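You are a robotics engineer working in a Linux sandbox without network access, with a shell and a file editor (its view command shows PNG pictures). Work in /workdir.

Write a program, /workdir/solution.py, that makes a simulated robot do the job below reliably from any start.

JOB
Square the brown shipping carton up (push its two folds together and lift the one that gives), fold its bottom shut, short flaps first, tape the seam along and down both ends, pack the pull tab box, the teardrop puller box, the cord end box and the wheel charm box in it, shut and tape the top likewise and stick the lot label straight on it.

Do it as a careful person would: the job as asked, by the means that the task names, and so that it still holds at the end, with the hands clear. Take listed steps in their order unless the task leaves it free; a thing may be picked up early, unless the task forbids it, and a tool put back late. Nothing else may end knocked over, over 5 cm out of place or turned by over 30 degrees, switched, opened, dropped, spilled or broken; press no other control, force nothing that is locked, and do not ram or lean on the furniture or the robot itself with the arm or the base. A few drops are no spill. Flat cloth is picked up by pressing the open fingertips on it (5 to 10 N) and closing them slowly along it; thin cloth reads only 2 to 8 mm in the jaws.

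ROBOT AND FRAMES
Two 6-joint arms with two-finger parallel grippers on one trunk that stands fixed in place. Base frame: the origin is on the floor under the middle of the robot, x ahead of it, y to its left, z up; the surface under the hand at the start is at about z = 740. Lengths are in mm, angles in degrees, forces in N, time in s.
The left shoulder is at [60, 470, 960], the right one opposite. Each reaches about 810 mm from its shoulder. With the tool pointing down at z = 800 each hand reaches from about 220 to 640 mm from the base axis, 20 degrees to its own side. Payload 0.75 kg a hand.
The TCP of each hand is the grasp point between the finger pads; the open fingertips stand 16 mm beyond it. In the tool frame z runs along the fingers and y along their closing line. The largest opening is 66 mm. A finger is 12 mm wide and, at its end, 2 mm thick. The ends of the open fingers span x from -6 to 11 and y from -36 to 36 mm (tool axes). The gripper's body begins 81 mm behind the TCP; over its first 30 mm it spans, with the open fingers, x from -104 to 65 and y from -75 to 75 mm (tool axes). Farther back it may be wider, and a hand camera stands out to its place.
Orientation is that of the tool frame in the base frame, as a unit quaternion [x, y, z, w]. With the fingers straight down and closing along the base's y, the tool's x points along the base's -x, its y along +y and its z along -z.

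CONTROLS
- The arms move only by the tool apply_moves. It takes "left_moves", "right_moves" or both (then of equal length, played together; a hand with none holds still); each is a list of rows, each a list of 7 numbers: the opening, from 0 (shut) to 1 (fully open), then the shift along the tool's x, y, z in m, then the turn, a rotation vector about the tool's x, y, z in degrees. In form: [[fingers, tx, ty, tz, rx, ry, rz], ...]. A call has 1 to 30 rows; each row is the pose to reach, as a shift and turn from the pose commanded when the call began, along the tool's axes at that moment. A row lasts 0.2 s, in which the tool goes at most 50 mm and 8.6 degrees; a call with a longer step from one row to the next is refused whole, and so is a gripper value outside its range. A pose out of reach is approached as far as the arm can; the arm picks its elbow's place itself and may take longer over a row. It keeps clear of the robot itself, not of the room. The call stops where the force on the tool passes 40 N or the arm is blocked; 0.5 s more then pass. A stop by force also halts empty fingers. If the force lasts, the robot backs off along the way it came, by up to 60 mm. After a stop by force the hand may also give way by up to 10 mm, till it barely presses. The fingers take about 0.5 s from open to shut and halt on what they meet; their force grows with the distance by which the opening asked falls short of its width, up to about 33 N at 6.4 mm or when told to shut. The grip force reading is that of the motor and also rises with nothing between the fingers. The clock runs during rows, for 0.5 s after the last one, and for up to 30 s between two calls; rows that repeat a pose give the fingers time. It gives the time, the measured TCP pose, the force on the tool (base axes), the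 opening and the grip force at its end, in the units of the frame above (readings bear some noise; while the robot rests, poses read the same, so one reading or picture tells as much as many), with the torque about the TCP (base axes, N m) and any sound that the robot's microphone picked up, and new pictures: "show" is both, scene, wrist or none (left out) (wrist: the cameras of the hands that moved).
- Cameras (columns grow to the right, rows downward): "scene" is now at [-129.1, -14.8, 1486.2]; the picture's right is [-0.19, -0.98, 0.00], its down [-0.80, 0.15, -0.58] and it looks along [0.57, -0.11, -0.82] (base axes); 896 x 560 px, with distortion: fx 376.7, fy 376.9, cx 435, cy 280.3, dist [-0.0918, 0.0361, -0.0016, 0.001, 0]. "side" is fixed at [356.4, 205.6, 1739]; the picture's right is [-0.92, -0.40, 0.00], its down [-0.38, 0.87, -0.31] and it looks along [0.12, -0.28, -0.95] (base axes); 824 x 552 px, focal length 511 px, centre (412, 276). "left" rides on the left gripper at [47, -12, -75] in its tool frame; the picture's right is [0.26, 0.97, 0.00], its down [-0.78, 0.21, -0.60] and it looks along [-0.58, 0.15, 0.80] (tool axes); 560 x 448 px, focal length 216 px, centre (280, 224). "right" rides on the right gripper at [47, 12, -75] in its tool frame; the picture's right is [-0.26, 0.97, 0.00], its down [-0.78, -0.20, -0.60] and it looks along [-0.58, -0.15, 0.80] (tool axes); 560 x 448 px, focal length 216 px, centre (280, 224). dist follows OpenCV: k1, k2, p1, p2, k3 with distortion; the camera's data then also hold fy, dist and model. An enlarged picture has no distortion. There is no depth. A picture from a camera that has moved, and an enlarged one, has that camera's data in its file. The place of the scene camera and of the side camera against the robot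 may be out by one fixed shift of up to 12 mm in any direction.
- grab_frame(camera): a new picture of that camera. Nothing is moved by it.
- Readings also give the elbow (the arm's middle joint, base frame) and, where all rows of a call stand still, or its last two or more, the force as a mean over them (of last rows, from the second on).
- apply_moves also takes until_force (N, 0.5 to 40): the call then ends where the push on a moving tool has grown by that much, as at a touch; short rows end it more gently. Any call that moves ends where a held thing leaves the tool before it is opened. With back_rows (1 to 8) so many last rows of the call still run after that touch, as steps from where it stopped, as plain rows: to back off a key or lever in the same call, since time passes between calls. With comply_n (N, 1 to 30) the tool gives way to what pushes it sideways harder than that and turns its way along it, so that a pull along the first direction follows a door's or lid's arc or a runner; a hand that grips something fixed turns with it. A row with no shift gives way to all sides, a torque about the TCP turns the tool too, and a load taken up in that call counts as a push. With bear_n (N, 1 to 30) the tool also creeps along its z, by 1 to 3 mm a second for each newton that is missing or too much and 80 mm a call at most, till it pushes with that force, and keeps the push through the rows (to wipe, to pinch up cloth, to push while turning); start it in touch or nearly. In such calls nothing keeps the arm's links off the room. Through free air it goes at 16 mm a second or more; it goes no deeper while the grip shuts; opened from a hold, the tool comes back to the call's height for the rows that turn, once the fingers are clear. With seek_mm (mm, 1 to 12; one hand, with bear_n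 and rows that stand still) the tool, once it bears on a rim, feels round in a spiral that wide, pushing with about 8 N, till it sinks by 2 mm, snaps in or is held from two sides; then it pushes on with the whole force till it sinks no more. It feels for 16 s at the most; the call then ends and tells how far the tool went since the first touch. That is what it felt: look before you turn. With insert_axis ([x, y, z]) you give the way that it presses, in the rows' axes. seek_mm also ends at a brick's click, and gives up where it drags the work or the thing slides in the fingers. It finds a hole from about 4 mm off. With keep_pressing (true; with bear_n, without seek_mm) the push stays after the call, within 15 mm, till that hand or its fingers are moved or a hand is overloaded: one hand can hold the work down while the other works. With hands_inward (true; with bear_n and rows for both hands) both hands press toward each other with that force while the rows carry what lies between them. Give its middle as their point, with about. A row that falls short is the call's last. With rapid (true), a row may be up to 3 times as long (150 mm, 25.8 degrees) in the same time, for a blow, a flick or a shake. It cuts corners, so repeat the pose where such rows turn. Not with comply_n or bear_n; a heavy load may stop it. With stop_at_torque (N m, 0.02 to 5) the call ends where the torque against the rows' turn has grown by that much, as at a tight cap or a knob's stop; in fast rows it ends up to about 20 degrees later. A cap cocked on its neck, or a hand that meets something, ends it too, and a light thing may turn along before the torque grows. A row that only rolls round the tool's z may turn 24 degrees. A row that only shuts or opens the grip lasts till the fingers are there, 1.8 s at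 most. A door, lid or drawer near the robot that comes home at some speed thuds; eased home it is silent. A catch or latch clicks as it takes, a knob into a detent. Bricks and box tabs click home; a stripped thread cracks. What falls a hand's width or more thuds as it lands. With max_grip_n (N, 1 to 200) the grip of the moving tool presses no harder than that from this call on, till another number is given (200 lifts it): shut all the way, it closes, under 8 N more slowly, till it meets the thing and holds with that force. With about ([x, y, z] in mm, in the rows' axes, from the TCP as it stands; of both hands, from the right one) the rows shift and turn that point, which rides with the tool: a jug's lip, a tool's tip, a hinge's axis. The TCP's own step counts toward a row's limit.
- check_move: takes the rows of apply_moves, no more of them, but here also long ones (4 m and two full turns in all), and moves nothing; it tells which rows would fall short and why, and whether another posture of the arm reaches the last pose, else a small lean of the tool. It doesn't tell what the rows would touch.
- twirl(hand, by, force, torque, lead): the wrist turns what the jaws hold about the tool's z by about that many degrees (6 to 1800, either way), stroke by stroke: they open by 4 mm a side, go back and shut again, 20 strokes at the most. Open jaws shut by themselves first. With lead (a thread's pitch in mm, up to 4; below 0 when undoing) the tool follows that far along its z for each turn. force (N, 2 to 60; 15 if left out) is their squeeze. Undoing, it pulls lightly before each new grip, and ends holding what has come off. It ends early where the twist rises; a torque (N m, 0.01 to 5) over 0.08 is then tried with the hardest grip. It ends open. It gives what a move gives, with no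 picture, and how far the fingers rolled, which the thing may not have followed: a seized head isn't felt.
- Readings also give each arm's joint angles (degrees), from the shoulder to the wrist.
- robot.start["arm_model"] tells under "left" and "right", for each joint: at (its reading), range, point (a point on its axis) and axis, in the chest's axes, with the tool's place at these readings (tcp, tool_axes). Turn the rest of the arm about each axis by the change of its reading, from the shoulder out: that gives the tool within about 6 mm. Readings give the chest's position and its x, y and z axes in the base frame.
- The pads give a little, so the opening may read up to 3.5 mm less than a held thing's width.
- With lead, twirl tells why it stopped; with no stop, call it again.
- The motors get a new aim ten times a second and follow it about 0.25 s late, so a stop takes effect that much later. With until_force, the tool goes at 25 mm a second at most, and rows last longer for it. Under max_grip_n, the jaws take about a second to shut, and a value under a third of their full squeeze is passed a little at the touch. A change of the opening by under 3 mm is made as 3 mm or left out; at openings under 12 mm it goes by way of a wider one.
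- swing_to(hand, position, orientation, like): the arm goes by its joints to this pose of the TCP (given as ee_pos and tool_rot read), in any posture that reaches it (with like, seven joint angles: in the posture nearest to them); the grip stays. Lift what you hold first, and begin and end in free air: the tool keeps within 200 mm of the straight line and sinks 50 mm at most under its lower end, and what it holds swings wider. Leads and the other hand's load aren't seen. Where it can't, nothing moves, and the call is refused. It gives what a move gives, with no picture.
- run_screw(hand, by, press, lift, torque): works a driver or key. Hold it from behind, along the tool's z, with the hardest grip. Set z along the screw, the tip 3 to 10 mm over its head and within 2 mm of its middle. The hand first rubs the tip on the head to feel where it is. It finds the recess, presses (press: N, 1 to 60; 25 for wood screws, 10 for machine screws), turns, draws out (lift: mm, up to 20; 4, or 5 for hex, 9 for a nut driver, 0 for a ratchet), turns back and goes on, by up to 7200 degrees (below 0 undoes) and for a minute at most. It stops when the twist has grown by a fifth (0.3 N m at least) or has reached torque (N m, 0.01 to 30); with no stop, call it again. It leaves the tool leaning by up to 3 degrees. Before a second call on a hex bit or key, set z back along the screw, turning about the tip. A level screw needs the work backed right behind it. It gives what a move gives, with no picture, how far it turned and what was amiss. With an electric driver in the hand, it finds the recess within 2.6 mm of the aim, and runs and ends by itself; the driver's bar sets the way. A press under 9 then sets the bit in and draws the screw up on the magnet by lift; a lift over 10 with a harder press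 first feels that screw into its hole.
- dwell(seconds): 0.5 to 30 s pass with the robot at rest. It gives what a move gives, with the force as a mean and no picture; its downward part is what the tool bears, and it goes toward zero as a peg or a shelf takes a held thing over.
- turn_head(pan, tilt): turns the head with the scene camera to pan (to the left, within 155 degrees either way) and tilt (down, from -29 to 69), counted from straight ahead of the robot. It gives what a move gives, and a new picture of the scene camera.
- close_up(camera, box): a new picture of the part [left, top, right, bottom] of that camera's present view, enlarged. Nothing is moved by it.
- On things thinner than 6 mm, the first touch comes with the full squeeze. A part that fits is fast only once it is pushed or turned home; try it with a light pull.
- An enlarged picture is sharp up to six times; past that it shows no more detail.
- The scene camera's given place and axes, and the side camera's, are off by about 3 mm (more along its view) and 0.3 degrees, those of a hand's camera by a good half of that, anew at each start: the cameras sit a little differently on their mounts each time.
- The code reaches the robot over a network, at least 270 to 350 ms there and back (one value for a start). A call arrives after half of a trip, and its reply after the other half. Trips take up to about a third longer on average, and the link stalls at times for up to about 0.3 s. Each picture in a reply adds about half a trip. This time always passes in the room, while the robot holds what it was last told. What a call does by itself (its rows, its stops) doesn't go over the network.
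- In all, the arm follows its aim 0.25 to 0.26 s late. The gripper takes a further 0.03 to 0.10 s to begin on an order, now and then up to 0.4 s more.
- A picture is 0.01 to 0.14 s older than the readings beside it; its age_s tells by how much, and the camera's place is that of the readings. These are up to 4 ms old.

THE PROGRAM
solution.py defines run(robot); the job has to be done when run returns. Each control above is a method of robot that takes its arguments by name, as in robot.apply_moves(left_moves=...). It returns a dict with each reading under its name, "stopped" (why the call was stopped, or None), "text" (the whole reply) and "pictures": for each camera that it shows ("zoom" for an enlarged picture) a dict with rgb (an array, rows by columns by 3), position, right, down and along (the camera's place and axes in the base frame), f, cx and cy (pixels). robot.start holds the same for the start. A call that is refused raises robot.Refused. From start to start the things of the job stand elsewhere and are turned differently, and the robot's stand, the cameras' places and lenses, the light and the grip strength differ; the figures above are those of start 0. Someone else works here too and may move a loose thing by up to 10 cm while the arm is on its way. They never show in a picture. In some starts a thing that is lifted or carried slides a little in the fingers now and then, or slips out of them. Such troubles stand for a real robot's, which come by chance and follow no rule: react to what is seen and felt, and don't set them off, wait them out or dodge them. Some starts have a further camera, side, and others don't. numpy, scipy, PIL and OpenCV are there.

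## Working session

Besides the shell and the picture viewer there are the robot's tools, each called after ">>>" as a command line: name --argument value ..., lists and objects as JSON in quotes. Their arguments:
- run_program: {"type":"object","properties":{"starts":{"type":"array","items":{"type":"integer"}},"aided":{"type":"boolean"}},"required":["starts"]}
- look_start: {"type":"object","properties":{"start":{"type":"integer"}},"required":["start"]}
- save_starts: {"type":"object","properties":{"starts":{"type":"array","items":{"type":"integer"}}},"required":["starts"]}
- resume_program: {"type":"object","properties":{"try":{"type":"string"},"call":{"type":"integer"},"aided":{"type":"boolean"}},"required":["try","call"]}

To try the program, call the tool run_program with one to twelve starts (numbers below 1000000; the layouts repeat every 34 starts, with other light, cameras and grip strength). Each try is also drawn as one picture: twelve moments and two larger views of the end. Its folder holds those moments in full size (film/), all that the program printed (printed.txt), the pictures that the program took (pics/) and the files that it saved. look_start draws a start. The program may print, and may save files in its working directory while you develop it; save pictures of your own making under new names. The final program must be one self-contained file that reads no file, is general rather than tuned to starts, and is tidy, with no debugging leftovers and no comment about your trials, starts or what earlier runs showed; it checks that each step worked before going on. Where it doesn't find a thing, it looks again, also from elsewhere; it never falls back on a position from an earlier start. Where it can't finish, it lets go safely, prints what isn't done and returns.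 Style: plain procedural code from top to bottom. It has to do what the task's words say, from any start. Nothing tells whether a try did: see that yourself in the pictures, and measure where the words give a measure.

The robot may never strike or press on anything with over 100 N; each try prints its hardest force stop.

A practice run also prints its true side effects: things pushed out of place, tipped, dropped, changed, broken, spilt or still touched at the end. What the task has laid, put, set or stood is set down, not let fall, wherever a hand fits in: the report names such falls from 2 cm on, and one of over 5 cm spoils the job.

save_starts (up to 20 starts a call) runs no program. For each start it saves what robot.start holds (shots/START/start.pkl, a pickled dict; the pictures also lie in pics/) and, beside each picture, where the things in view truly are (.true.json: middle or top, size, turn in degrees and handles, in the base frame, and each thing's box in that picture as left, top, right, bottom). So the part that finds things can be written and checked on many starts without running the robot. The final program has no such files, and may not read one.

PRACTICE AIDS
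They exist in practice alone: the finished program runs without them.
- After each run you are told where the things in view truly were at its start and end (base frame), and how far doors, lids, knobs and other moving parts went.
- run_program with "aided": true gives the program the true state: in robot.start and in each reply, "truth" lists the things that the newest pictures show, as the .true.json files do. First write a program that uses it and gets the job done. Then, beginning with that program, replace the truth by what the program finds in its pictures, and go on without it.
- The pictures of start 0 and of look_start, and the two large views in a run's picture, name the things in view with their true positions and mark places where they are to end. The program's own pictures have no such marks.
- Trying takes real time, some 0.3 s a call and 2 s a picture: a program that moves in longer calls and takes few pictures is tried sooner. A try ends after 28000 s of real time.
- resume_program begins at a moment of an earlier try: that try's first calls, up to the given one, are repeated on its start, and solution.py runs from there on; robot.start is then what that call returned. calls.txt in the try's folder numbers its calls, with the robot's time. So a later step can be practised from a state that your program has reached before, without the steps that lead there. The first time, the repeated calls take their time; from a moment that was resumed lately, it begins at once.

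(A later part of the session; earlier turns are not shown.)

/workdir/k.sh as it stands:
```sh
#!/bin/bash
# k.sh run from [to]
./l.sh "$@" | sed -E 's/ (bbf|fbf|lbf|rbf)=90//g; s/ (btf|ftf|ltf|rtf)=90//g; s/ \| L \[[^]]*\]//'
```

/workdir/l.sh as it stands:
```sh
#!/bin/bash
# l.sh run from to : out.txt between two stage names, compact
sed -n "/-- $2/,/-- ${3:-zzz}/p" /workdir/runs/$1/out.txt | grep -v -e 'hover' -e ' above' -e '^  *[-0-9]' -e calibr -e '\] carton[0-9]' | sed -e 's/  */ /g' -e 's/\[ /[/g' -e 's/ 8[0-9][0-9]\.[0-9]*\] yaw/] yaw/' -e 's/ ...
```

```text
truly, at the start (base frame, mm): brown shipping carton middle [478.0, -77.0, 742.0], turned -113.0 degrees; pull tab box middle [345.0, 125.0, 757.0], turned -6.0 degrees; brown shipping carton inside top [441.0, -62.0, 818.0], turned -113.0 degrees; teardrop puller box middle [347.0, 278.0, 757.0], turned 17.0 degrees; cord end box middle [485.0, 189.0, 757.0], turned 7.0 degrees; wheel charm box middle [472.0, 304.0, 757.0], turned -127.0 degrees; lot label middle [600.0, 175.0, 815.0], turned -98.0 degrees; brown shipping carton front bottom flap middle [401.0, -45.0, 742.0], turned to 0.0 degrees (shut 90.0, open 0.0); brown shipping carton back bottom flap middle [343.0, -183.0, 751.0], turned to 0.0 degrees (shut 90.0, open 0.0); brown shipping carton left bottom flap middle [418.0, -14.0, 748.0], turned to 0.0 degrees (shut 90.0, open 0.0); brown shipping carton left wall middle [491.0, -45.0, 748.0], turned to 2.0 degrees (shut 90.0, open 0.0); brown shipping carton back wall middle [420.0, -216.0, 751.0], turned to 178.0 degrees (shut 90.0, open 0.0); label feeder middle [626.0, 171.0, 777.0], turned -98.0 degrees; brown shipping carton left top flap middle [565.0, -76.0, 748.0], turned to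 0.0 degrees (shut 90.0, open 0.0); brown shipping carton front top flap middle [555.0, -110.0, 742.0], turned to 0.0 degrees (shut 90.0, open 0.0); brown shipping carton back top flap middle [498.0, -248.0, 751.0], turned to 0.0 degrees (shut 90.0, open 0.0)
truly, at the end (base frame, mm): brown shipping carton middle [449.0, -64.0, 787.0], turned -69.0 degrees; pull tab box middle [359.0, -32.0, 764.0], turned 22.0 degrees; brown shipping carton inside top [377.0, -91.0, 748.0], turned -69.0 degrees; teardrop puller box middle [382.0, -94.0, 760.0], turned 22.0 degrees; cord end box middle [351.0, -30.0, 798.0], turned 24.0 degrees; wheel charm box middle [379.0, -93.0, 794.0], turned -159.0 degrees; lot label middle [411.0, -84.0, 835.0], turned -159.0 degrees; red tape gun middle [451.0, -478.0, 769.0], turned 2.0 degrees
truly, parts that move: brown shipping carton front bottom flap turns from 90 (shut) to 0 (open) degrees: 0 at the start, -1.3 to 90.3 on the way, 90 at the end; brown shipping carton back bottom flap turns from 90 (shut) to 0 (open) degrees: 0 at the start, -8.3 to 90.3 on the way, 90 at the end; brown shipping carton left bottom flap turns from 90 (shut) to 0 (open) degrees: 0 at the start, 0 to 90.2 on the way, 89.7 at the end; brown shipping carton left wall turns from 90 (shut) to 0 (open) degrees: 2 at the start, 2 to 134.6 on the way, 89.7 at the end; brown shipping carton back wall turns from 90 (shut) to 0 (open) degrees: 178 at the start, 45 to 178 on the way, 90.3 at the end; brown shipping carton left top flap turns from 90 (shut) to 0 (open) degrees: 0 at the start, 0 to 92.9 on the way, 89.9 at the end; brown shipping carton front top flap turns from 90 (shut) to 0 (open) degrees: 0 at the start, 0 to 90.3 on the way, 90.2 at the end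; brown shipping carton back top flap turns from 90 (shut) to 0 (open) degrees: 0 at the start, -1.9 to 90.3 on the way, 90 at the end

start 59: the program ran to its end; ended at 1619 s after 1005 calls; force stops 2, the hardest at 40 N; side effects: none; picture: runs/099_start59/film.png
truly, at the start (base frame, mm): brown shipping carton middle [409.0, -194.0, 742.0], turned -82.0 degrees; pull tab box middle [324.0, -6.0, 757.0], turned 154.0 degrees; brown shipping carton inside top [370.0, -199.0, 818.0], turned -82.0 degrees; teardrop puller box middle [313.0, 160.0, 757.0], turned -163.0 degrees; cord end box middle [468.0, 26.0, 757.0], turned -25.0 degrees; wheel charm box middle [461.0, 145.0, 757.0], turned 61.0 degrees; lot label middle [603.0, 80.0, 815.0], turned -96.0 degrees; brown shipping carton left bottom flap middle [325.0, -170.0, 748.0], turned to 0.0 degrees (shut 90.0, open 0.0); brown shipping carton front bottom flap middle [326.0, -205.0, 742.0], turned to 0.0 degrees (shut 90.0, open 0.0); brown shipping carton left wall middle [404.0, -159.0, 748.0], turned to 2.0 degrees (shut 90.0, open 0.0); brown shipping carton left top flap middle [484.0, -149.0, 748.0], turned to 0.0 degrees (shut 90.0, open 0.0); brown shipping carton front top flap middle [492.0, -183.0, 742.0], turned to 0.0 degrees (shut 90.0, open 0.0); brown shipping carton back bottom flap middle [346.0, -354.0, 751.0], turned to 0.0 degrees (shut 90.0, open 0.0); brown shipping carton back wall middle [429.0, -343.0, 751.0], turned to 178.0 degrees (shut 90.0, open 0.0)
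truly, at the end (base frame, mm): brown shipping carton middle [459.0, -107.0, 787.0], turned -84.0 degrees; pull tab box middle [383.0, -51.0, 764.0], turned -172.0 degrees; teardrop puller box middle [385.0, -117.0, 760.0], turned -172.0 degrees; cord end box middle [380.0, -49.0, 798.0], turned 7.0 degrees; wheel charm box middle [388.0, -116.0, 794.0], turned -173.0 degrees; lot label middle [415.0, -116.0, 835.0], turned -174.0 degrees; red tape gun middle [445.0, -562.0, 769.0], turned -3.0 degrees; brown shipping carton right wall middle [395.0, -228.0, 787.0], turned to 88.1 degrees (shut 90.0, open 0.0); brown shipping carton right top flap middle [390.0, -190.0, 828.0], turned to 92.0 degrees (shut 90.0, open 0.0)
truly, parts that move: brown shipping carton left bottom flap turns from 90 (shut) to 0 (open) degrees: 0 at the start, 0 to 90 on the way, 89.7 at the end; brown shipping carton front bottom flap turns from 90 (shut) to 0 (open) degrees: 0 at the start, -0.7 to 90.3 on the way, 90 at the end; brown shipping carton left wall turns from 90 (shut) to 0 (open) degrees: 2 at the start, 2 to 134.3 on the way, 88.1 at the end; brown shipping carton left top flap turns from 90 (shut) to 0 (open) degrees: 0 at the start, 0 to 90.1 on the way, 89.9 at the end; brown shipping carton front top flap turns from 90 (shut) to 0 (open) degrees: 0 at the start, -0.7 to 90.3 on the way, 90.2 at the end; brown shipping carton back bottom flap turns from 90 (shut) to 0 (open) degrees: 0 at the start, -8.9 to 90.3 on the way, 90 at the end; brown shipping carton back wall turns from 90 (shut) to 0 (open) degrees: 178 at the start, 45 to 178 on the way, 91.9 at the end; brown shipping carton back top flap turns from 90 (shut) to 0 (open) degrees: 0 at the start, -2 to 90.4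 on the way, 89.9 at the end

start 60: the program ran to its end; ended at 1416 s after 938 calls; force stops 0; side effects: none; picture: runs/099_start60/film.png
truly, at the start (base frame, mm): brown shipping carton middle [470.0, -140.0, 742.0], turned -90.0 degrees; pull tab box middle [414.0, 38.0, 757.0], turned 84.0 degrees; brown shipping carton inside top [430.0, -140.0, 818.0], turned -90.0 degrees; teardrop puller box middle [350.0, 158.0, 757.0], turned 150.0 degrees; cord end box middle [527.0, 57.0, 757.0], turned -22.0 degrees; wheel charm box middle [518.0, 153.0, 757.0], turned 1.0 degrees; lot label middle [654.0, 115.0, 815.0], turned -90.0 degrees; brown shipping carton left bottom flap middle [390.0, -105.0, 748.0], turned to 0.0 degrees (shut 90.0, open 0.0); brown shipping carton front bottom flap middle [386.0, -140.0, 742.0], turned to 0.0 degrees (shut 90.0, open 0.0); brown shipping carton left wall middle [470.0, -105.0, 748.0], turned to 2.0 degrees (shut 90.0, open 0.0); brown shipping carton back bottom flap middle [386.0, -290.0, 751.0], turned to 0.0 degrees (shut 90.0, open 0.0); brown shipping carton back wall middle [470.0, -290.0, 751.0], turned to 178.0 degrees (shut 90.0, open 0.0); brown shipping carton left top flap middle [550.0, -105.0, 748.0], turned to 0.0 degrees (shut 90.0, open 0.0); label feeder middle [680.0, 115.0, 777.0], turned -90.0 degrees; brown shipping carton front top flap middle [554.0, -140.0, 742.0], turned to 0.0 degrees (shut 90.0, open 0.0); brown shipping carton back top flap middle [554.0, -290.0, 751.0], turned to 0.0 degrees (shut 90.0, open 0.0)
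truly, at the end (base frame, mm): brown shipping carton middle [458.0, -66.0, 787.0], turned -69.0 degrees; pull tab box middle [366.0, -34.0, 764.0], turned -161.0 degrees; teardrop puller box middle [392.0, -93.0, 760.0], turned -162.0 degrees; cord end box middle [365.0, -31.0, 798.0], turned 19.0 degrees; wheel charm box middle [389.0, -93.0, 794.0], turned 18.0 degrees; lot label middle [413.0, -82.0, 835.0], turned -159.0 degrees; red tape gun middle [508.0, -537.0, 769.0], turned 11.0 degrees
truly, parts that move: brown shipping carton left bottom flap turns from 90 (shut) to 0 (open) degrees: 0 at the start, 0 to 90 on the way, 89.7 at the end; brown shipping carton front bottom flap turns from 90 (shut) to 0 (open) degrees: 0 at the start, -0.3 to 90.3 on the way, 90 at the end; brown shipping carton left wall turns from 90 (shut) to 0 (open) degrees: 2 at the start, 2 to 135 on the way, 91.2 at the end; brown shipping carton back bottom flap turns from 90 (shut) to 0 (open) degrees: 0 at the start, -7.3 to 90.3 on the way, 90 at the end; brown shipping carton back wall turns from 90 (shut) to 0 (open) degrees: 178 at the start, 45 to 178 on the way, 88.8 at the end; brown shipping carton left top flap turns from 90 (shut) to 0 (open) degrees: 0 at the start, 0 to 92.3 on the way, 89.9 at the end; brown shipping carton front top flap turns from 90 (shut) to 0 (open) degrees: 0 at the start, -1.2 to 90.3 on the way, 90.3 at the end; brown shipping carton back top flap turns from 90 (shut) to 0 (open) degrees: 0 at the start, -1.9 to 90.3 on the way, 89.9 at the end

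start 61: the program ran to its end; ended at 1494 s after 980 calls; force stops 0; side effects: none; picture: runs/099_start61/film.png
truly, at the start (base frame, mm): brown shipping carton middle [413.0, -130.0, 742.0], turned -95.0 degrees; pull tab box middle [299.0, 132.0, 757.0], turned -64.0 degrees; brown shipping carton inside top [373.0, -127.0, 818.0], turned -95.0 degrees; teardrop puller box middle [299.0, 277.0, 757.0], turned -96.0 degrees; cord end box middle [458.0, 186.0, 757.0], turned 2.0 degrees; wheel charm box middle [462.0, 280.0, 757.0], turned -137.0 degrees; lot label middle [594.0, 174.0, 815.0], turned -93.0 degrees; brown shipping carton left bottom flap middle [336.0, -89.0, 748.0], turned to 0.0 degrees (shut 90.0, open 0.0); brown shipping carton front bottom flap middle [329.0, -124.0, 742.0], turned to 0.0 degrees (shut 90.0, open 0.0); brown shipping carton left wall middle [416.0, -95.0, 748.0], turned to 2.0 degrees (shut 90.0, open 0.0); label feeder middle [620.0, 172.0, 777.0], turned -93.0 degrees; brown shipping carton back bottom flap middle [318.0, -273.0, 751.0], turned to 0.0 degrees (shut 90.0, open 0.0); brown shipping carton left top flap middle [495.0, -102.0, 748.0], turned to 0.0 degrees (shut 90.0, open 0.0); brown shipping carton front top flap middle [496.0, -137.0, 742.0], turned to 0.0 degrees (shut 90.0, open 0.0); brown shipping carton back wall middle [401.0, -280.0, 751.0], turned to 178.0 degrees (shut 90.0, open 0.0); brown shipping carton back top flap middle [485.0, -286.0, 751.0], turned to 0.0 degrees (shut 90.0, open 0.0)
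truly, at the end (base frame, mm): brown shipping carton middle [445.0, -58.0, 787.0], turned -69.0 degrees; pull tab box middle [358.0, -24.0, 764.0], turned 21.0 degrees; teardrop puller box middle [378.0, -86.0, 760.0], turned -158.0 degrees; cord end box middle [351.0, -24.0, 798.0], turned 21.0 degrees; wheel charm box middle [374.0, -86.0, 794.0], turned 21.0 degrees; lot label middle [407.0, -84.0, 835.0], turned -158.0 degrees; red tape gun middle [485.0, -461.0, 769.0], turned -11.0 degrees
truly, parts that move: brown shipping carton left bottom flap turns from 90 (shut) to 0 (open) degrees: 0 at the start, -0.4 to 90.1 on the way, 89.7 at the end; brown shipping carton front bottom flap turns from 90 (shut) to 0 (open) degrees: 0 at the start, -1.5 to 90.3 on the way, 90 at the end; brown shipping carton left wall turns from 90 (shut) to 0 (open) degrees: 2 at the start, 2 to 134.8 on the way, 87.7 at the end; brown shipping carton back bottom flap turns from 90 (shut) to 0 (open) degrees: 0 at the start, -8.4 to 90.3 on the way, 90 at the end; brown shipping carton left top flap turns from 90 (shut) to 0 (open) degrees: 0 at the start, 0 to 90 on the way, 89.9 at the end; brown shipping carton front top flap turns from 90 (shut) to 0 (open) degrees: 0 at the start, 0 to 90.3 on the way, 90.2 at the end; brown shipping carton back wall turns from 90 (shut) to 0 (open) degrees: 178 at the start, 45 to 178 on the way, 92.3 at the end; brown shipping carton back top flap turns from 90 (shut) to 0 (open) degrees: 0 at the start, -3.4 to 90.3 on the way, 90.1 at the end

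start 62: the program ran to its end; ended at 1520 s after 924 calls; force stops 0; side effects: none; picture: runs/099_start62/film.png
truly, at the start (base frame, mm): brown shipping carton middle [471.0, -109.0, 742.0], turned -63.0 degrees; pull tab box middle [404.0, 72.0, 757.0], turned 35.0 degrees; brown shipping carton inside top [435.0, -128.0, 818.0], turned -63.0 degrees; teardrop puller box middle [372.0, 194.0, 757.0], turned 41.0 degrees; cord end box middle [528.0, 76.0, 757.0], turned -180.0 degrees; wheel charm box middle [521.0, 168.0, 757.0], turned 6.0 degrees; lot label middle [640.0, 75.0, 815.0], turned -107.0 degrees; brown shipping carton left bottom flap middle [383.0, -115.0, 748.0], turned to 0.0 degrees (shut 90.0, open 0.0); brown shipping carton front bottom flap middle [396.0, -148.0, 742.0], turned to 0.0 degrees (shut 90.0, open 0.0); brown shipping carton left wall middle [454.0, -78.0, 748.0], turned to 2.0 degrees (shut 90.0, open 0.0); brown shipping carton left top flap middle [525.0, -41.0, 748.0], turned to 0.0 degrees (shut 90.0, open 0.0); brown shipping carton back bottom flap middle [465.0, -281.0, 751.0], turned to 0.0 degrees (shut 90.0, open 0.0); brown shipping carton front top flap middle [545.0, -71.0, 742.0], turned to 0.0 degrees (shut 90.0, open 0.0); brown shipping carton back wall middle [539.0, -242.0, 751.0], turned to 178.0 degrees (shut 90.0, open 0.0); brown shipping carton back top flap middle [614.0, -204.0, 751.0], turned to 0.0 degrees (shut 90.0, open 0.0); label feeder middle [664.0, 68.0, 777.0], turned -107.0 degrees
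truly, at the end (base frame, mm): brown shipping carton middle [459.0, -61.0, 787.0], turned -69.0 degrees; pull tab box middle [368.0, -28.0, 764.0], turned 21.0 degrees; brown shipping carton inside top [388.0, -89.0, 748.0], turned -69.0 degrees; teardrop puller box middle [391.0, -89.0, 760.0], turned 20.0 degrees; cord end box middle [364.0, -28.0, 798.0], turned -161.0 degrees; wheel charm box middle [389.0, -90.0, 794.0], turned 20.0 degrees; lot label middle [420.0, -86.0, 835.0], turned -158.0 degrees; red tape gun middle [520.0, -537.0, 769.0], turned -1.0 degrees
truly, parts that move: brown shipping carton left bottom flap turns from 90 (shut) to 0 (open) degrees: 0 at the start, 0 to 90 on the way, 89.7 at the end; brown shipping carton front bottom flap turns from 90 (shut) to 0 (open) degrees: 0 at the start, -2.7 to 90.3 on the way, 90 at the end; brown shipping carton left wall turns from 90 (shut) to 0 (open) degrees: 2 at the start, 2 to 109.6 on the way, 90.5 at the end; brown shipping carton left top flap turns from 90 (shut) to 0 (open) degrees: 0 at the start, 0 to 90.4 on the way, 89.9 at the end; brown shipping carton back bottom flap turns from 90 (shut) to 0 (open) degrees: 0 at the start, -9.4 to 90.3 on the way, 90 at the end; brown shipping carton front top flap turns from 90 (shut) to 0 (open) degrees: 0 at the start, 0 to 90.3 on the way, 90.2 at the end; brown shipping carton back wall turns from 90 (shut) to 0 (open) degrees: 178 at the start, 46.3 to 178 on the way, 89.5 at the end; brown shipping carton back top flap turns from 90 (shut) to 0 (open) degrees: 0 at the start, -3 to 90.3 on the way, 90.1 at the end

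start 63: the program ran to its end; ended at 1622 s after 997 calls; force stops 0; side effects: none; picture: runs/099_start63/film.png
truly, at the start (base frame, mm): brown shipping carton middle [514.0, -35.0, 742.0], turned -92.0 degrees; pull tab box middle [355.0, 142.0, 757.0], turned -127.0 degrees; brown shipping carton inside top [474.0, -34.0, 818.0], turned -92.0 degrees; teardrop puller box middle [342.0, 263.0, 757.0], turned 54.0 degrees; cord end box middle [557.0, 146.0, 757.0], turned -133.0 degrees; wheel charm box middle [495.0, 263.0, 757.0], turned 129.0 degrees; lot label middle [654.0, 215.0, 815.0], turned -90.0 degrees; brown shipping carton front bottom flap middle [430.0, -33.0, 742.0], turned to 0.0 degrees (shut 90.0, open 0.0); brown shipping carton left bottom flap middle [435.0, 2.0, 748.0], turned to 0.0 degrees (shut 90.0, open 0.0); brown shipping carton back bottom flap middle [425.0, -182.0, 751.0], turned to 0.0 degrees (shut 90.0, open 0.0); brown shipping carton left wall middle [515.0, 0.0, 748.0], turned to 2.0 degrees (shut 90.0, open 0.0); brown shipping carton back wall middle [509.0, -185.0, 751.0], turned to 178.0 degrees (shut 90.0, open 0.0); brown shipping carton left top flap middle [595.0, -3.0, 748.0], turned to 0.0 degrees (shut 90.0, open 0.0); brown shipping carton front top flap middle [597.0, -38.0, 742.0], turned to 0.0 degrees (shut 90.0, open 0.0); brown shipping carton back top flap middle [592.0, -188.0, 751.0], turned to 0.0 degrees (shut 90.0, open 0.0); label feeder middle [680.0, 215.0, 777.0], turned -90.0 degrees
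truly, at the end (base frame, mm): brown shipping carton middle [450.0, -66.0, 787.0], turned -69.0 degrees; pull tab box middle [364.0, -35.0, 764.0], turned 20.0 degrees; brown shipping carton inside top [379.0, -93.0, 748.0], turned -69.0 degrees; teardrop puller box middle [384.0, -99.0, 760.0], turned -159.0 degrees; cord end box middle [358.0, -35.0, 798.0], turned -159.0 degrees; wheel charm box middle [382.0, -99.0, 794.0], turned -159.0 degrees; lot label middle [408.0, -86.0, 835.0], turned -159.0 degrees; red tape gun middle [525.0, -489.0, 769.0], turned 7.0 degrees
truly, parts that move: brown shipping carton front bottom flap turns from 90 (shut) to 0 (open) degrees: 0 at the start, -1.5 to 90.3 on the way, 90 at the end; brown shipping carton left bottom flap turns from 90 (shut) to 0 (open) degrees: 0 at the start, -0.8 to 91.7 on the way, 89.7 at the end; brown shipping carton back bottom flap turns from 90 (shut) to 0 (open) degrees: 0 at the start, -8.1 to 90.3 on the way, 90 at the end; brown shipping carton left wall turns from 90 (shut) to 0 (open) degrees: 2 at the start, 2 to 134.6 on the way, 88.5 at the end; brown shipping carton back wall turns from 90 (shut) to 0 (open) degrees: 178 at the start, 45 to 178 on the way, 91.5 at the end; brown shipping carton left top flap turns from 90 (shut) to 0 (open) degrees: 0 at the start, 0 to 90.6 on the way, 89.9 at the end; brown shipping carton front top flap turns from 90 (shut) to 0 (open) degrees: 0 at the start, 0 to 90.4 on the way, 90.3 at the end; brown shipping carton back top flap turns from 90 (shut) to 0 (open) degrees: 0 at the start, -3.1 to 90.4 on the way, 90 at the end
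```

```bash
cd /workdir && for d in runs/099_start*; do echo "== $d"; grep -hE "Trying|TROUBLE|held up|ALL DONE|search|limit|stopped|\] ends|\] seam|\] stuck|\] label " $d/out.txt | cut -c1-170; done
```

```text
== runs/099_start50
[8] search flat carton
[70] search label
[70] search pull tab box
[70] search teardrop puller box
[70] search cord end box
[70] search wheel charm box
[70] search tape gun
[757] seam 100.0
[767] ends [34.6 33.4 34.5 35.8 36.5 69.6 69.5 70.4 69.6 69.9]
[820] seam 0.0
[1315] seam 100.0
[1324] ends [36.5 34.3 33.5 34.6 35.2 63.  57.8 54.3 50.1 43.8]
[1334] label [412.5 -81.2 111.1] None
[1363] label grip 0.1
[1424] stuck [ -2.5  33.5 835. ] yaw 1.1 0 [835. 835.] w 13.2
[1434] label [411.9 -79.9 111.4] [409.6 -83.5 111.9]
[1434] ALL DONE
== runs/099_start51
[8] search flat carton
[76] search label
[76] search pull tab box
[76] search teardrop puller box
[76] search cord end box
[76] search wheel charm box
[76] search tape gun
   >> stopped in row 3 (right hand): the held thing left the tool; the commanded pose is now the measured one
[760] seam 100.0
[768] ends [33.  32.5 34.8 32.3 33.7 52.6 53.3 56.6 58.3 61. ]
[819] seam 0.0
   >> stopped in row 3 (right hand): the held thing left the tool; the commanded pose is now the measured one
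[1341] seam 100.0
[1350] ends [46.3 50.  49.5 53.9 52.4 62.9 60.6 56.5 52.3 48. ]
[1360] label [406.1 -83.3 111.4] None
[1388] label grip 0.3
[1446] stuck [ -6.2  29.4 835. ] yaw 1.6 0 [835. 835.] w 13.3
[1455] label [405.5 -82.2 111.8] [407.1 -90.2 112.8]
[1455] ALL DONE
== runs/099_start53
[8] search flat carton
[69] search label
[69] search pull tab box
[69] search teardrop puller box
[69] search cord end box
[69] search wheel charm box
[69] search tape gun
[141] search teardrop puller box
[251] search cord end box
   !! limit left [461.1  31.9 981.6] [ 56.5  56.4  17.8 -28.   99.6 121.2]
   !! limit left [ 451.8   48.4 1002. ] [ 56.1  56.   14.4 -27.8 107.4 114.8]
[289] search cord end box
   !! limit left [461.1  31.9 981.6] [ 56.5  56.4  17.8 -28.   99.6 121.2]
   !! limit left [ 451.8   48.4 1002. ] [ 56.1  56.   14.4 -27.8 107.4 114.8]
[807] seam 100.0
[817] ends [41.5 39.9 40.5 41.2 42.1 58.9 61.9 63.2 65.5 65.9]
[870] seam 0.0
[986] search cord end box
[1011] search cord end box
   >> stopped in row 3 (right hand): the held thing left the tool; the commanded pose is now the measured one
[1407] seam 100.0
[1416] ends [36.6 35.2 34.1 33.4 32.1 58.7 56.2 51.4 46.9 45.3]
[1426] label [411.5 -81.9 111.6] None
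[1461] search label
[1491] label grip 0.0
[1553] stuck [ -2.4  32.3 835. ] yaw 1.0 0 [835. 836.] w 13.0
[1562] label [ 414.3 -160.9   94.3] [ 410.7 -165.7   94.8]
[1562] ALL DONE
== runs/099_start55
[8] search flat carton
[71] search label
[71] search pull tab box
[71] search teardrop puller box
[71] search cord end box
[71] search wheel charm box
[71] search tape gun
   >> stopped in row 12 (left hand): the force on the tool passed its limit at 40 N (the readings are from after the stop); the commanded pose is now the measured one
Trying again, as stopped in row 12 (left hand): the force on the tool passed its limit at 40 N (the readings are from after the stop); the commanded pose is now the measu
   >> stopped in row 3 (right hand): the held thing left the tool; the commanded pose is now the measured one
   >> stopped (right hand): the held thing left the tool; the commanded pose is now the measured one
[751] seam 100.0
[760] ends [34.2 34.8 34.  33.1 34.1 47.9 47.2 55.  56.2 59.2]
[811] seam 0.0
[928] search cord end box
[952] search cord end box
   >> stopped in row 6 (right hand): the force on the tool passed its limit at 40 N (the readings are from after the stop); the commanded pose is now the measured one
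   !! limit right [ 460.1 -256.7 1035.8] [  30.8    2.2  140.  -172.7   56.9  -18.1]
   !! limit right [ 460.2 -259.8 1009.6] [  30.5    7.1  141.3 -172.9   62.8   -7.2]
Trying again, as a pose was out of reach.
   !! limit right [ 460.7 -259.7 1018.8] [  30.3    5.3  140.9 -173.1   60.8  -11.4]
   !! limit right [ 459.5 -256.5 1035.3] [  30.8    2.5  140.2 -172.7   57.7  -18.1]
   !! limit right [ 459.3 -260.1 1007.9] [  30.4    8.1  141.6 -173.4   65.2   -6.6]
Trying again, as a pose was out of reach.
   !! limit right [ 460.  -260.  1017.5] [  30.2    6.1  141.2 -173.5   62.7  -10.9]
   !! limit right [ 460.  -256.  1035.9] [  30.8    2.   139.9 -172.6   56.3  -18.2]
   !! limit right [ 461.2 -256.9 1017.6] [  30.8    5.6  140.6 -172.6   60.3   -9.9]
TROUBLE Trouble('a pose was out of reach') ['run:2221', 'job:2210', 'attempt:1668', 'tape_up:1394', 'tape_seam:1340', 'go:299', 'move:295', 'send:534', 'send:258', 'requi
== runs/099_start56
[8] search flat carton
[71] search label
[71] search pull tab box
[71] search teardrop puller box
[71] search cord end box
[71] search wheel charm box
[71] search tape gun
   >> stopped in row 5 (left hand): the held thing left the tool; the commanded pose is now the measured one
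Trying again, as the pull tab box slipped out of the hand.
[221] search pull tab box
[338] search flat carton
[365] search flat carton
[822] seam 100.0
[832] ends [50.1 47.4 47.2 46.5 44.  63.  66.7 68.3 69.4 69.5]
[885] seam 0.0
[985] search cord end box
[1001] search cord end box
[1045] search cord end box
[1454] seam 100.0
[1463] ends [34.7 34.5 37.3 39.2 43.2 70.8 65.8 63.9 60.3 54.2]
[1473] label [411.9 -80.3 111. ] None
[1498] label grip 1.9
[1504] label grip 1.5
[1513] label grip 1.7
Trying again, as the label was not gripped.
[1533] label [411.9 -80.4 111. ] None
[1560] label grip 0.0
[1620] stuck [ -5.1  35.2 835. ] yaw 0.2 0 [835. 835.] w 13.0
[1630] label [411.1 -78.9 111.2] [410.4 -82.4 111.2]
[1630] ALL DONE
== runs/099_start57
[8] search flat carton
[71] search label
[71] search pull tab box
[71] search teardrop puller box
[71] search cord end box
[71] search wheel charm box
[71] search tape gun
[209] search cord end box
[233] search cord end box
[252] search cord end box
[280] search cord end box
[298] search cord end box
[371] search flat carton
Trying again, as a pose was out of reach.
The hands were held up, as a pose was out of reach.
The hands were held up, as a pose was out of reach.
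The hands were held up, as a pose was out of reach.
Trying again, as the tape did not stick on an end wall.
[1092] seam 100.0
[1100] ends [33.  32.1 32.5 32.9 33.2 42.6 42.2 44.6 46.9 51. ]
[1152] seam 0.0
[1252] search cord end box
   >> stopped in row 3 (right hand): the held thing left the tool; the commanded pose is now the measured one
[1635] seam 100.0
[1643] ends [38.5 40.4 40.8 39.3 38.6 55.4 53.9 51.9 45.9 42.1]
[1654] label [412.9 -78.4 112.1] None
[1709] label grip 0.0
[1767] stuck [-25.   35.2 777. ] yaw -16.5 75 [740. 814.] w 13.0
[1776] label [ 363.1 -148.    78.5] None
Trying again, as the label is not on the carton.
[1782] label [ 358.9 -149.5   75.5] None
[1782] search label
Trying again, as the label was not found.
[1808] label [ 358.9 -149.4   75.5] None
[1808] search label
TROUBLE Trouble('the label was not found') ['run:2221', 'job:2214', 'attempt:1668', 'label_carton:1614', 'take_label:1532', 'hover:872', 'find:862']
== runs/099_start58
[9] search flat carton
[70] search label
[70] search pull tab box
[70] search teardrop puller box
[70] search cord end box
[70] search wheel charm box
[70] search tape gun
   >> stopped in row 5 (left hand): the force on the tool passed its limit at 40 N (the readings are from after the stop); the commanded pose is now the measured one
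[680] seam 100.0
[689] ends [49.8 48.  47.4 46.5 46.3 50.4 52.4 55.5 61.1 62.8]
[740] seam 0.0
   >> stopped in row 5 (left hand): the held thing left the tool; the commanded pose is now the measured one
Trying again, as the pull tab box slipped out of the hand.
[871] search cord end box
[892] search cord end box
[1278] seam 100.0
[1287] ends [48.  47.2 49.7 47.4 47.  63.3 61.2 55.6 50.3 44.7]
[1297] label [409.5 -83.6 111.1] None
[1326] label grip 3.7
[1332] label grip 0.0
[1390] stuck [ -0.9  33.2 835. ] yaw -0.2 0 [835. 835.] w 13.3
[1399] label [408.8 -82.4 111.2] [410.9 -86.4 110.7]
[1399] ALL DONE
== runs/099_start59
[8] search flat carton
[68] search label
[68] search pull tab box
[68] search teardrop puller box
[68] search cord end box
[68] search wheel charm box
[68] search tape gun
[98] search teardrop puller box
[200] search cord end box
[233] search cord end box
   >> stopped in row 6 (left hand): the held thing left the tool; the commanded pose is now the measured one
Trying again, as the cord end box slipped out of the hand.
[281] search cord end box
[344] search cord end box
[376] search cord end box
[921] seam 100.0
[930] ends [36.6 32.9 33.2 34.2 34.5 56.6 62.9 62.3 64.2 63.5]
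[982] seam 0.0
   >> stopped in row 3 (right hand): the held thing left the tool; the commanded pose is now the measured one
   >> stopped in row 8 (right hand): the force on the tool passed its limit at 40 N (the readings are from after the stop); the commanded pose is now the measured one
   >> stopped in row 3 (right hand): the force on the tool passed its limit at 40 N (the readings are from after the stop); the commanded pose is now the measured one
[1480] seam 100.0
[1488] ends [32.6 29.7 28.7 28.7 26.4 63.2 56.9 54.6 50.1 45. ]
[1499] label [410.7 -80.5 109.8] None
[1550] label grip 0.0
[1607] stuck [ -3.6  34.3 835. ] yaw -0.2 0 [835. 835.] w 13.0
[1616] label [ 412.  -112.1   96.3] [ 411.3 -114.7   96.3]
[1616] ALL DONE
== runs/099_start60
[8] search flat carton
[68] search label
[68] search pull tab box
[68] search teardrop puller box
[68] search cord end box
[68] search wheel charm box
[68] search tape gun
[720] seam 100.0
[728] ends [33.9 31.8 36.6 32.8 35.  70.5 67.8 69.  67.9 70. ]
[777] seam 0.0
[1304] seam 100.0
[1312] ends [34.3 32.9 34.7 33.9 36.2 64.8 60.1 55.1 48.  43.8]
[1321] label [411.9 -80.3 111.2] None
[1349] label grip 0.3
[1404] stuck [ -1.9  32.4 835. ] yaw -0.1 0 [835. 836.] w 13.3
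[1413] label [411.3 -79.2 111.3] [408.1 -80.5 110.8]
[1413] ALL DONE
== runs/099_start61
[9] search flat carton
[72] search label
[72] search pull tab box
[72] search teardrop puller box
[72] search cord end box
[72] search wheel charm box
[72] search tape gun
   >> stopped in row 3 (right hand): the held thing left the tool; the commanded pose is now the measured one
[733] seam 100.0
[741] ends [46.5 45.1 44.5 43.  43.5 58.5 58.1 58.4 60.9 62.9]
[792] seam 0.0
   >> stopped in row 8 (left hand): the held thing left the tool; the commanded pose is now the measured one
Trying again, as the pull tab box slipped out of the hand.
[822] search pull tab box
   >> stopped in row 3 (right hand): the held thing left the tool; the commanded pose is now the measured one
[1374] seam 100.0
[1382] ends [43.7 43.9 44.9 46.8 46.5 63.2 59.6 56.4 50.  47.1]
[1391] search tape gun
[1394] label [410.4 -80.3 111.2] None
[1419] label grip 0.1
[1482] stuck [ -2.2  27.5 835. ] yaw 0.8 0 [835. 835.] w 13.0
[1491] label [410.1 -79.5 111.3] [411.1 -86.1 111.8]
[1491] ALL DONE
== runs/099_start62
[8] search flat carton
[69] search label
[69] search pull tab box
[69] search teardrop puller box
[69] search cord end box
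[69] search wheel charm box
[69] search tape gun
[204] search cord end box
[230] search cord end box
[848] seam 100.0
[857] ends [38.  34.6 35.9 35.9 35.4 62.  65.6 63.4 64.5 67.9]
[907] seam 0.0
[1411] seam 100.0
[1420] ends [33.7 31.2 31.9 31.4 32.6 63.9 58.1 53.  46.8 45.6]
[1430] label [411.5 -85.  111.3] None
[1451] label grip 0.0
[1508] stuck [ -4.1  39.3 835. ] yaw 0.9 0 [835. 835.] w 12.9
[1517] label [410.3 -82.8 111.6] [412.7 -91.5 112.6]
[1517] ALL DONE
== runs/099_start63
[10] search flat carton
[73] search label
[73] search pull tab box
[73] search teardrop puller box
[73] search cord end box
[73] search wheel charm box
[73] search tape gun
[231] search cord end box
   !! limit left [ 492.4  133.7 1015.9] [ 45.   45.8  29.2 -20.7 104.9  87.1]
[269] search cord end box
   !! limit left [ 492.4  133.7 1015.9] [ 45.   45.8  29.2 -20.7 104.9  87.1]
Trying again, as the tape gun slipped in the hand.
[723] search tape gun
[897] seam 100.0
[906] ends [42.5 38.5 37.8 39.6 39.6 37.6 36.7 33.2 31.8 34.9]
[960] seam 0.0
   >> stopped in row 3 (right hand): the held thing left the tool; the commanded pose is now the measured one
[1500] seam 100.0
[1510] ends [42.7 44.4 44.2 42.7 42.6 47.2 47.7 48.9 49.7 44. ]
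[1519] search tape gun
[1522] label [409.5 -82.7 110.6] None
[1548] label grip 0.2
[1609] stuck [ -2.5  29.4 835. ] yaw 0.4 0 [835. 835.] w 13.1
[1618] label [409.2 -82.1 110.7] [407.5 -84.9 110.2]
[1618] ALL DONE
```

```bash
cd /workdir && CUT=170 ./k.sh 099_start55 shortt | grep -v "carton[0-9]" | head -90
```

```text
[1084] -- shortt
creased t=1100 d [-3.9 -1.3] yaw 0.4 rtf=15 R [0.1 0.7 0.1] 
pushed t=1113 d [-1.8 -1.7] yaw -0.4 rtf=97 R [-1.9 -3.3 -5.2] 
[1124] straddle [-1.1 0. -3.4]
straddled t=1126 d [-1.5 -1.9] yaw -1.1 rtf=156 R [2.8 -1. 1.8] 
left pushed t=1132 d [-1.8 -1.8] yaw -0.9 ltf=72 rtf=113 R [1.7 2. 0.8] 
shorts t=1135 d [-1.6 -2.] yaw -1.2 ltf=73 rtf=84 R [-0. -0.3 1.2] 
near 48 t=1148 d [-1.6 16.6] yaw 8.0 btf=20 ltf=78 rtf=85 R [-9.5 1.8 15.2] 
 >> stopped in row 6 (right hand): the force on the tool passed its limit at 40 N 
near 76 t=1160 d [-2.2 6.4] yaw 2.2 btf=72 ltf=88 rtf=89 R [-3.4 5.7 4.2] 
near off t=1162 d [-2.2 6.4] yaw 2.2 btf=68 ltf=88 rtf=89 R [-0.1 1. 2.5] 
near t=1165 d [-1.9 6.4] yaw 2.0 R [-0.6 1.5 3.2] 
far t=1179 d [-4.8 0.2] yaw 1.4 ftf=71 R [-1.2 -1.4 2.1] 
lifted t=1181 d [-4.6 0.1] yaw 1.6 btf=82 ftf=71 ltf=89 rtf=89 R [-1.3 -1.6 1.9] 
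both t=1184 d [-4.5 0.3] yaw 1.5 btf=82 ftf=71 ltf=89 rtf=89 R [-1.3 -1.5 1.9] 
out t=1188 d [-5.7 0.3] yaw 1.6 btf=66 ftf=68 ltf=89 rtf=89 R [-1.3 2.9 0.4] 
shut t=1191 d [-5.5 -0.2] yaw 1.8 R [-1.1 3.2 1.7] 
[1191] gapes 113.9 100.0
[1194] -- gunt
[1216] gun true roller [-182. -31. -10.] rot [0.4 -4. -0.8] seen [-179.1 -32.2 -26.9]
[1222] gun38 [-3.6 -0.6 -2.9 -0.7 -4.5 -0.3] share 0.76
[1222] gun true roller [-182. -28.3 -9.7] rot [0.1 -4.2 -1.1] seen [-184.6 -31.9 -11.8]
[1230] gun40 [-3.6 -0.1 -3.5 -1. -4. -0.2] share 0.76
[1230] gun true roller [-183.4 -27.6 -9.9] rot [-1. -4.5 -0.2] seen [-184.6 -31.8 -10.9]
 !! limit right [460.1 -256.7 1035.8] [30.8 2.2 140. -172.7 56.9 -18.1]
 >> right hand out of reach, approached as far as the arm can: row 5 (row 5: joint 4 at its end (1 is at the shoulder); short by 16.0 mm and 6.0 degrees)
 !! limit right [460.2 -259.8 1009.6] [30.5 7.1 141.3 -172.9 62.8 -7.2]
Trying again, as a pose was out of reach.
 !! limit right [460.7 -259.7 1018.8] [30.3 5.3 140.9 -173.1 60.8 -11.4]
[1243] gun41 [-3.2 -0.4 -3.3 -1. -4.3 0. ] share 0.73
[1243] gun true roller [-181.5 -31.4 -5.3] rot [-1.3 -3.2 0. ] seen [-184. -32.7 -11.3]
shut t=1292 d [-0.5 -1.] yaw 0.4 R [1.1 -2.3 0.2] 
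[1292] gapes 115.9 100.0
[1315] gun true roller [-181.8 -31.1 -7.9] rot [0. -4.2 -0.6] seen [-179.1 -32.2 -26.9]
[1321] gun45 [-2.9 -0.5 -1.3 -0.3 -5.4 -0. ] share 0.78
[1321] gun true roller [-182.3 -26.6 -9.5] rot [-1.1 -5. -1.5] seen [-183.6 -32.7 -13.4]
[1329] gun47 [-2.3 0.1 -2.3 -1. -4.9 -0.1] share 0.63
[1329] gun true roller [-183.6 -27.7 -11.2] rot [-0.3 -5.4 -0.4] seen [-183.2 -31.8 -12.4]
 !! limit right [459.5 -256.5 1035.3] [30.8 2.5 140.2 -172.7 57.7 -18.1]
 >> right hand out of reach, approached as far as the arm can: row 5 (row 5: joint 4 at its end (1 is at the shoulder); short by 16.0 mm and 5.0 degrees)
 !! limit right [459.3 -260.1 1007.9] [30.4 8.1 141.6 -173.4 65.2 -6.6]
Trying again, as a pose was out of reach.
 !! limit right [460. -260. 1017.5] [30.2 6.1 141.2 -173.5 62.7 -10.9]
[1342] gun48 [-2.4 -0.4 -1.7 -0.6 -5.2 0.1] share 0.72
[1342] gun true roller [-181. -32.4 -8.5] rot [-1. -4.7 0. ] seen [-183. -33. -13.1]
shut t=1392 d [-0.8 -0.9] yaw 0.5 R [0.5 -0.2 -2.1] 
[1392] gapes 115.5 100.0
[1413] gun true roller [-182. -30.2 -5.3] rot [-0.6 -2.5 -1. ] seen [-179.1 -32.2 -26.9]
[1419] gun52 [-4.1 -0.7 -3.2 -0.7 -3.7 -0.2] share 0.74
[1419] gun true roller [-181.8 -30.1 -4.5] rot [-1.5 -2.8 -0.4] seen [-185.2 -32.2 -9.6]
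[1427] gun54 [-3.6 -0. -4. -1.3 -3.3 -0.3] share 0.65
[1427] gun true roller [-185.4 -27.4 -7.4] rot [-0.8 -3.4 -0.2] seen [-184.8 -31.4 -8.9]
 !! limit right [460. -256. 1035.9] [30.8 2. 139.9 -172.6 56.3 -18.2]
 >> right hand out of reach, approached as far as the arm can: row 4 (row 4: joint 4 at its end (1 is at the shoulder); short by 9.0 mm and 3.0 degrees)
 !! limit right [461.2 -256.9 1017.6] [30.8 5.6 140.6 -172.6 60.3 -9.9]
TROUBLE Trouble('a pose was out of reach') ['run:2221', 'job:2210', 'attempt:1668', 'tape_up:1394', 'tape_seam:1340', 'go:299', 'move:295', 'send:534', 'send:258', 'requi
```

```bash
cd /workdir && CUT=170 ./k.sh 099_start57 home | head -60
```

```text
[1652] -- home
[1654] -- label
[1654] label [412.9 -78.4 112.1] None
clasped t=1668 d [-1.5 4.7] yaw -0.5 rtf=93 R [-0.8 -0.4 2.4] 
down t=1672 d [0.2 7.9] yaw 0.0 rtf=93 R [0.8 4.6 7.5] 
[1709] label grip 0.0
[1715] peeled [184. 180.1 906. ] yaw 85.4 37 [874. 938.] w 0.0
[1733] aloft [-3.5 -41.1 897. ] yaw -0.5 38 [864. 930.] w 0.0
[1733] hanging58 [21.9 -2.1 -1.2 4. -1. ] share 0.26
[1742] laid [-1.1 37.5 842. ] yaw -0.5 1 [833. 852.] w 0.0
[1767] stuck [-25. 35.2 777. ] yaw -16.5 75 [740. 814.] w 13.0
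[1776] label [363.1 -148. 78.5] None
Trying again, as the label is not on the carton.
[1782] label [358.9 -149.5 75.5] None
[1782] search label
Trying again, as the label was not found.
[1808] label [358.9 -149.4 75.5] None
[1808] search label
```

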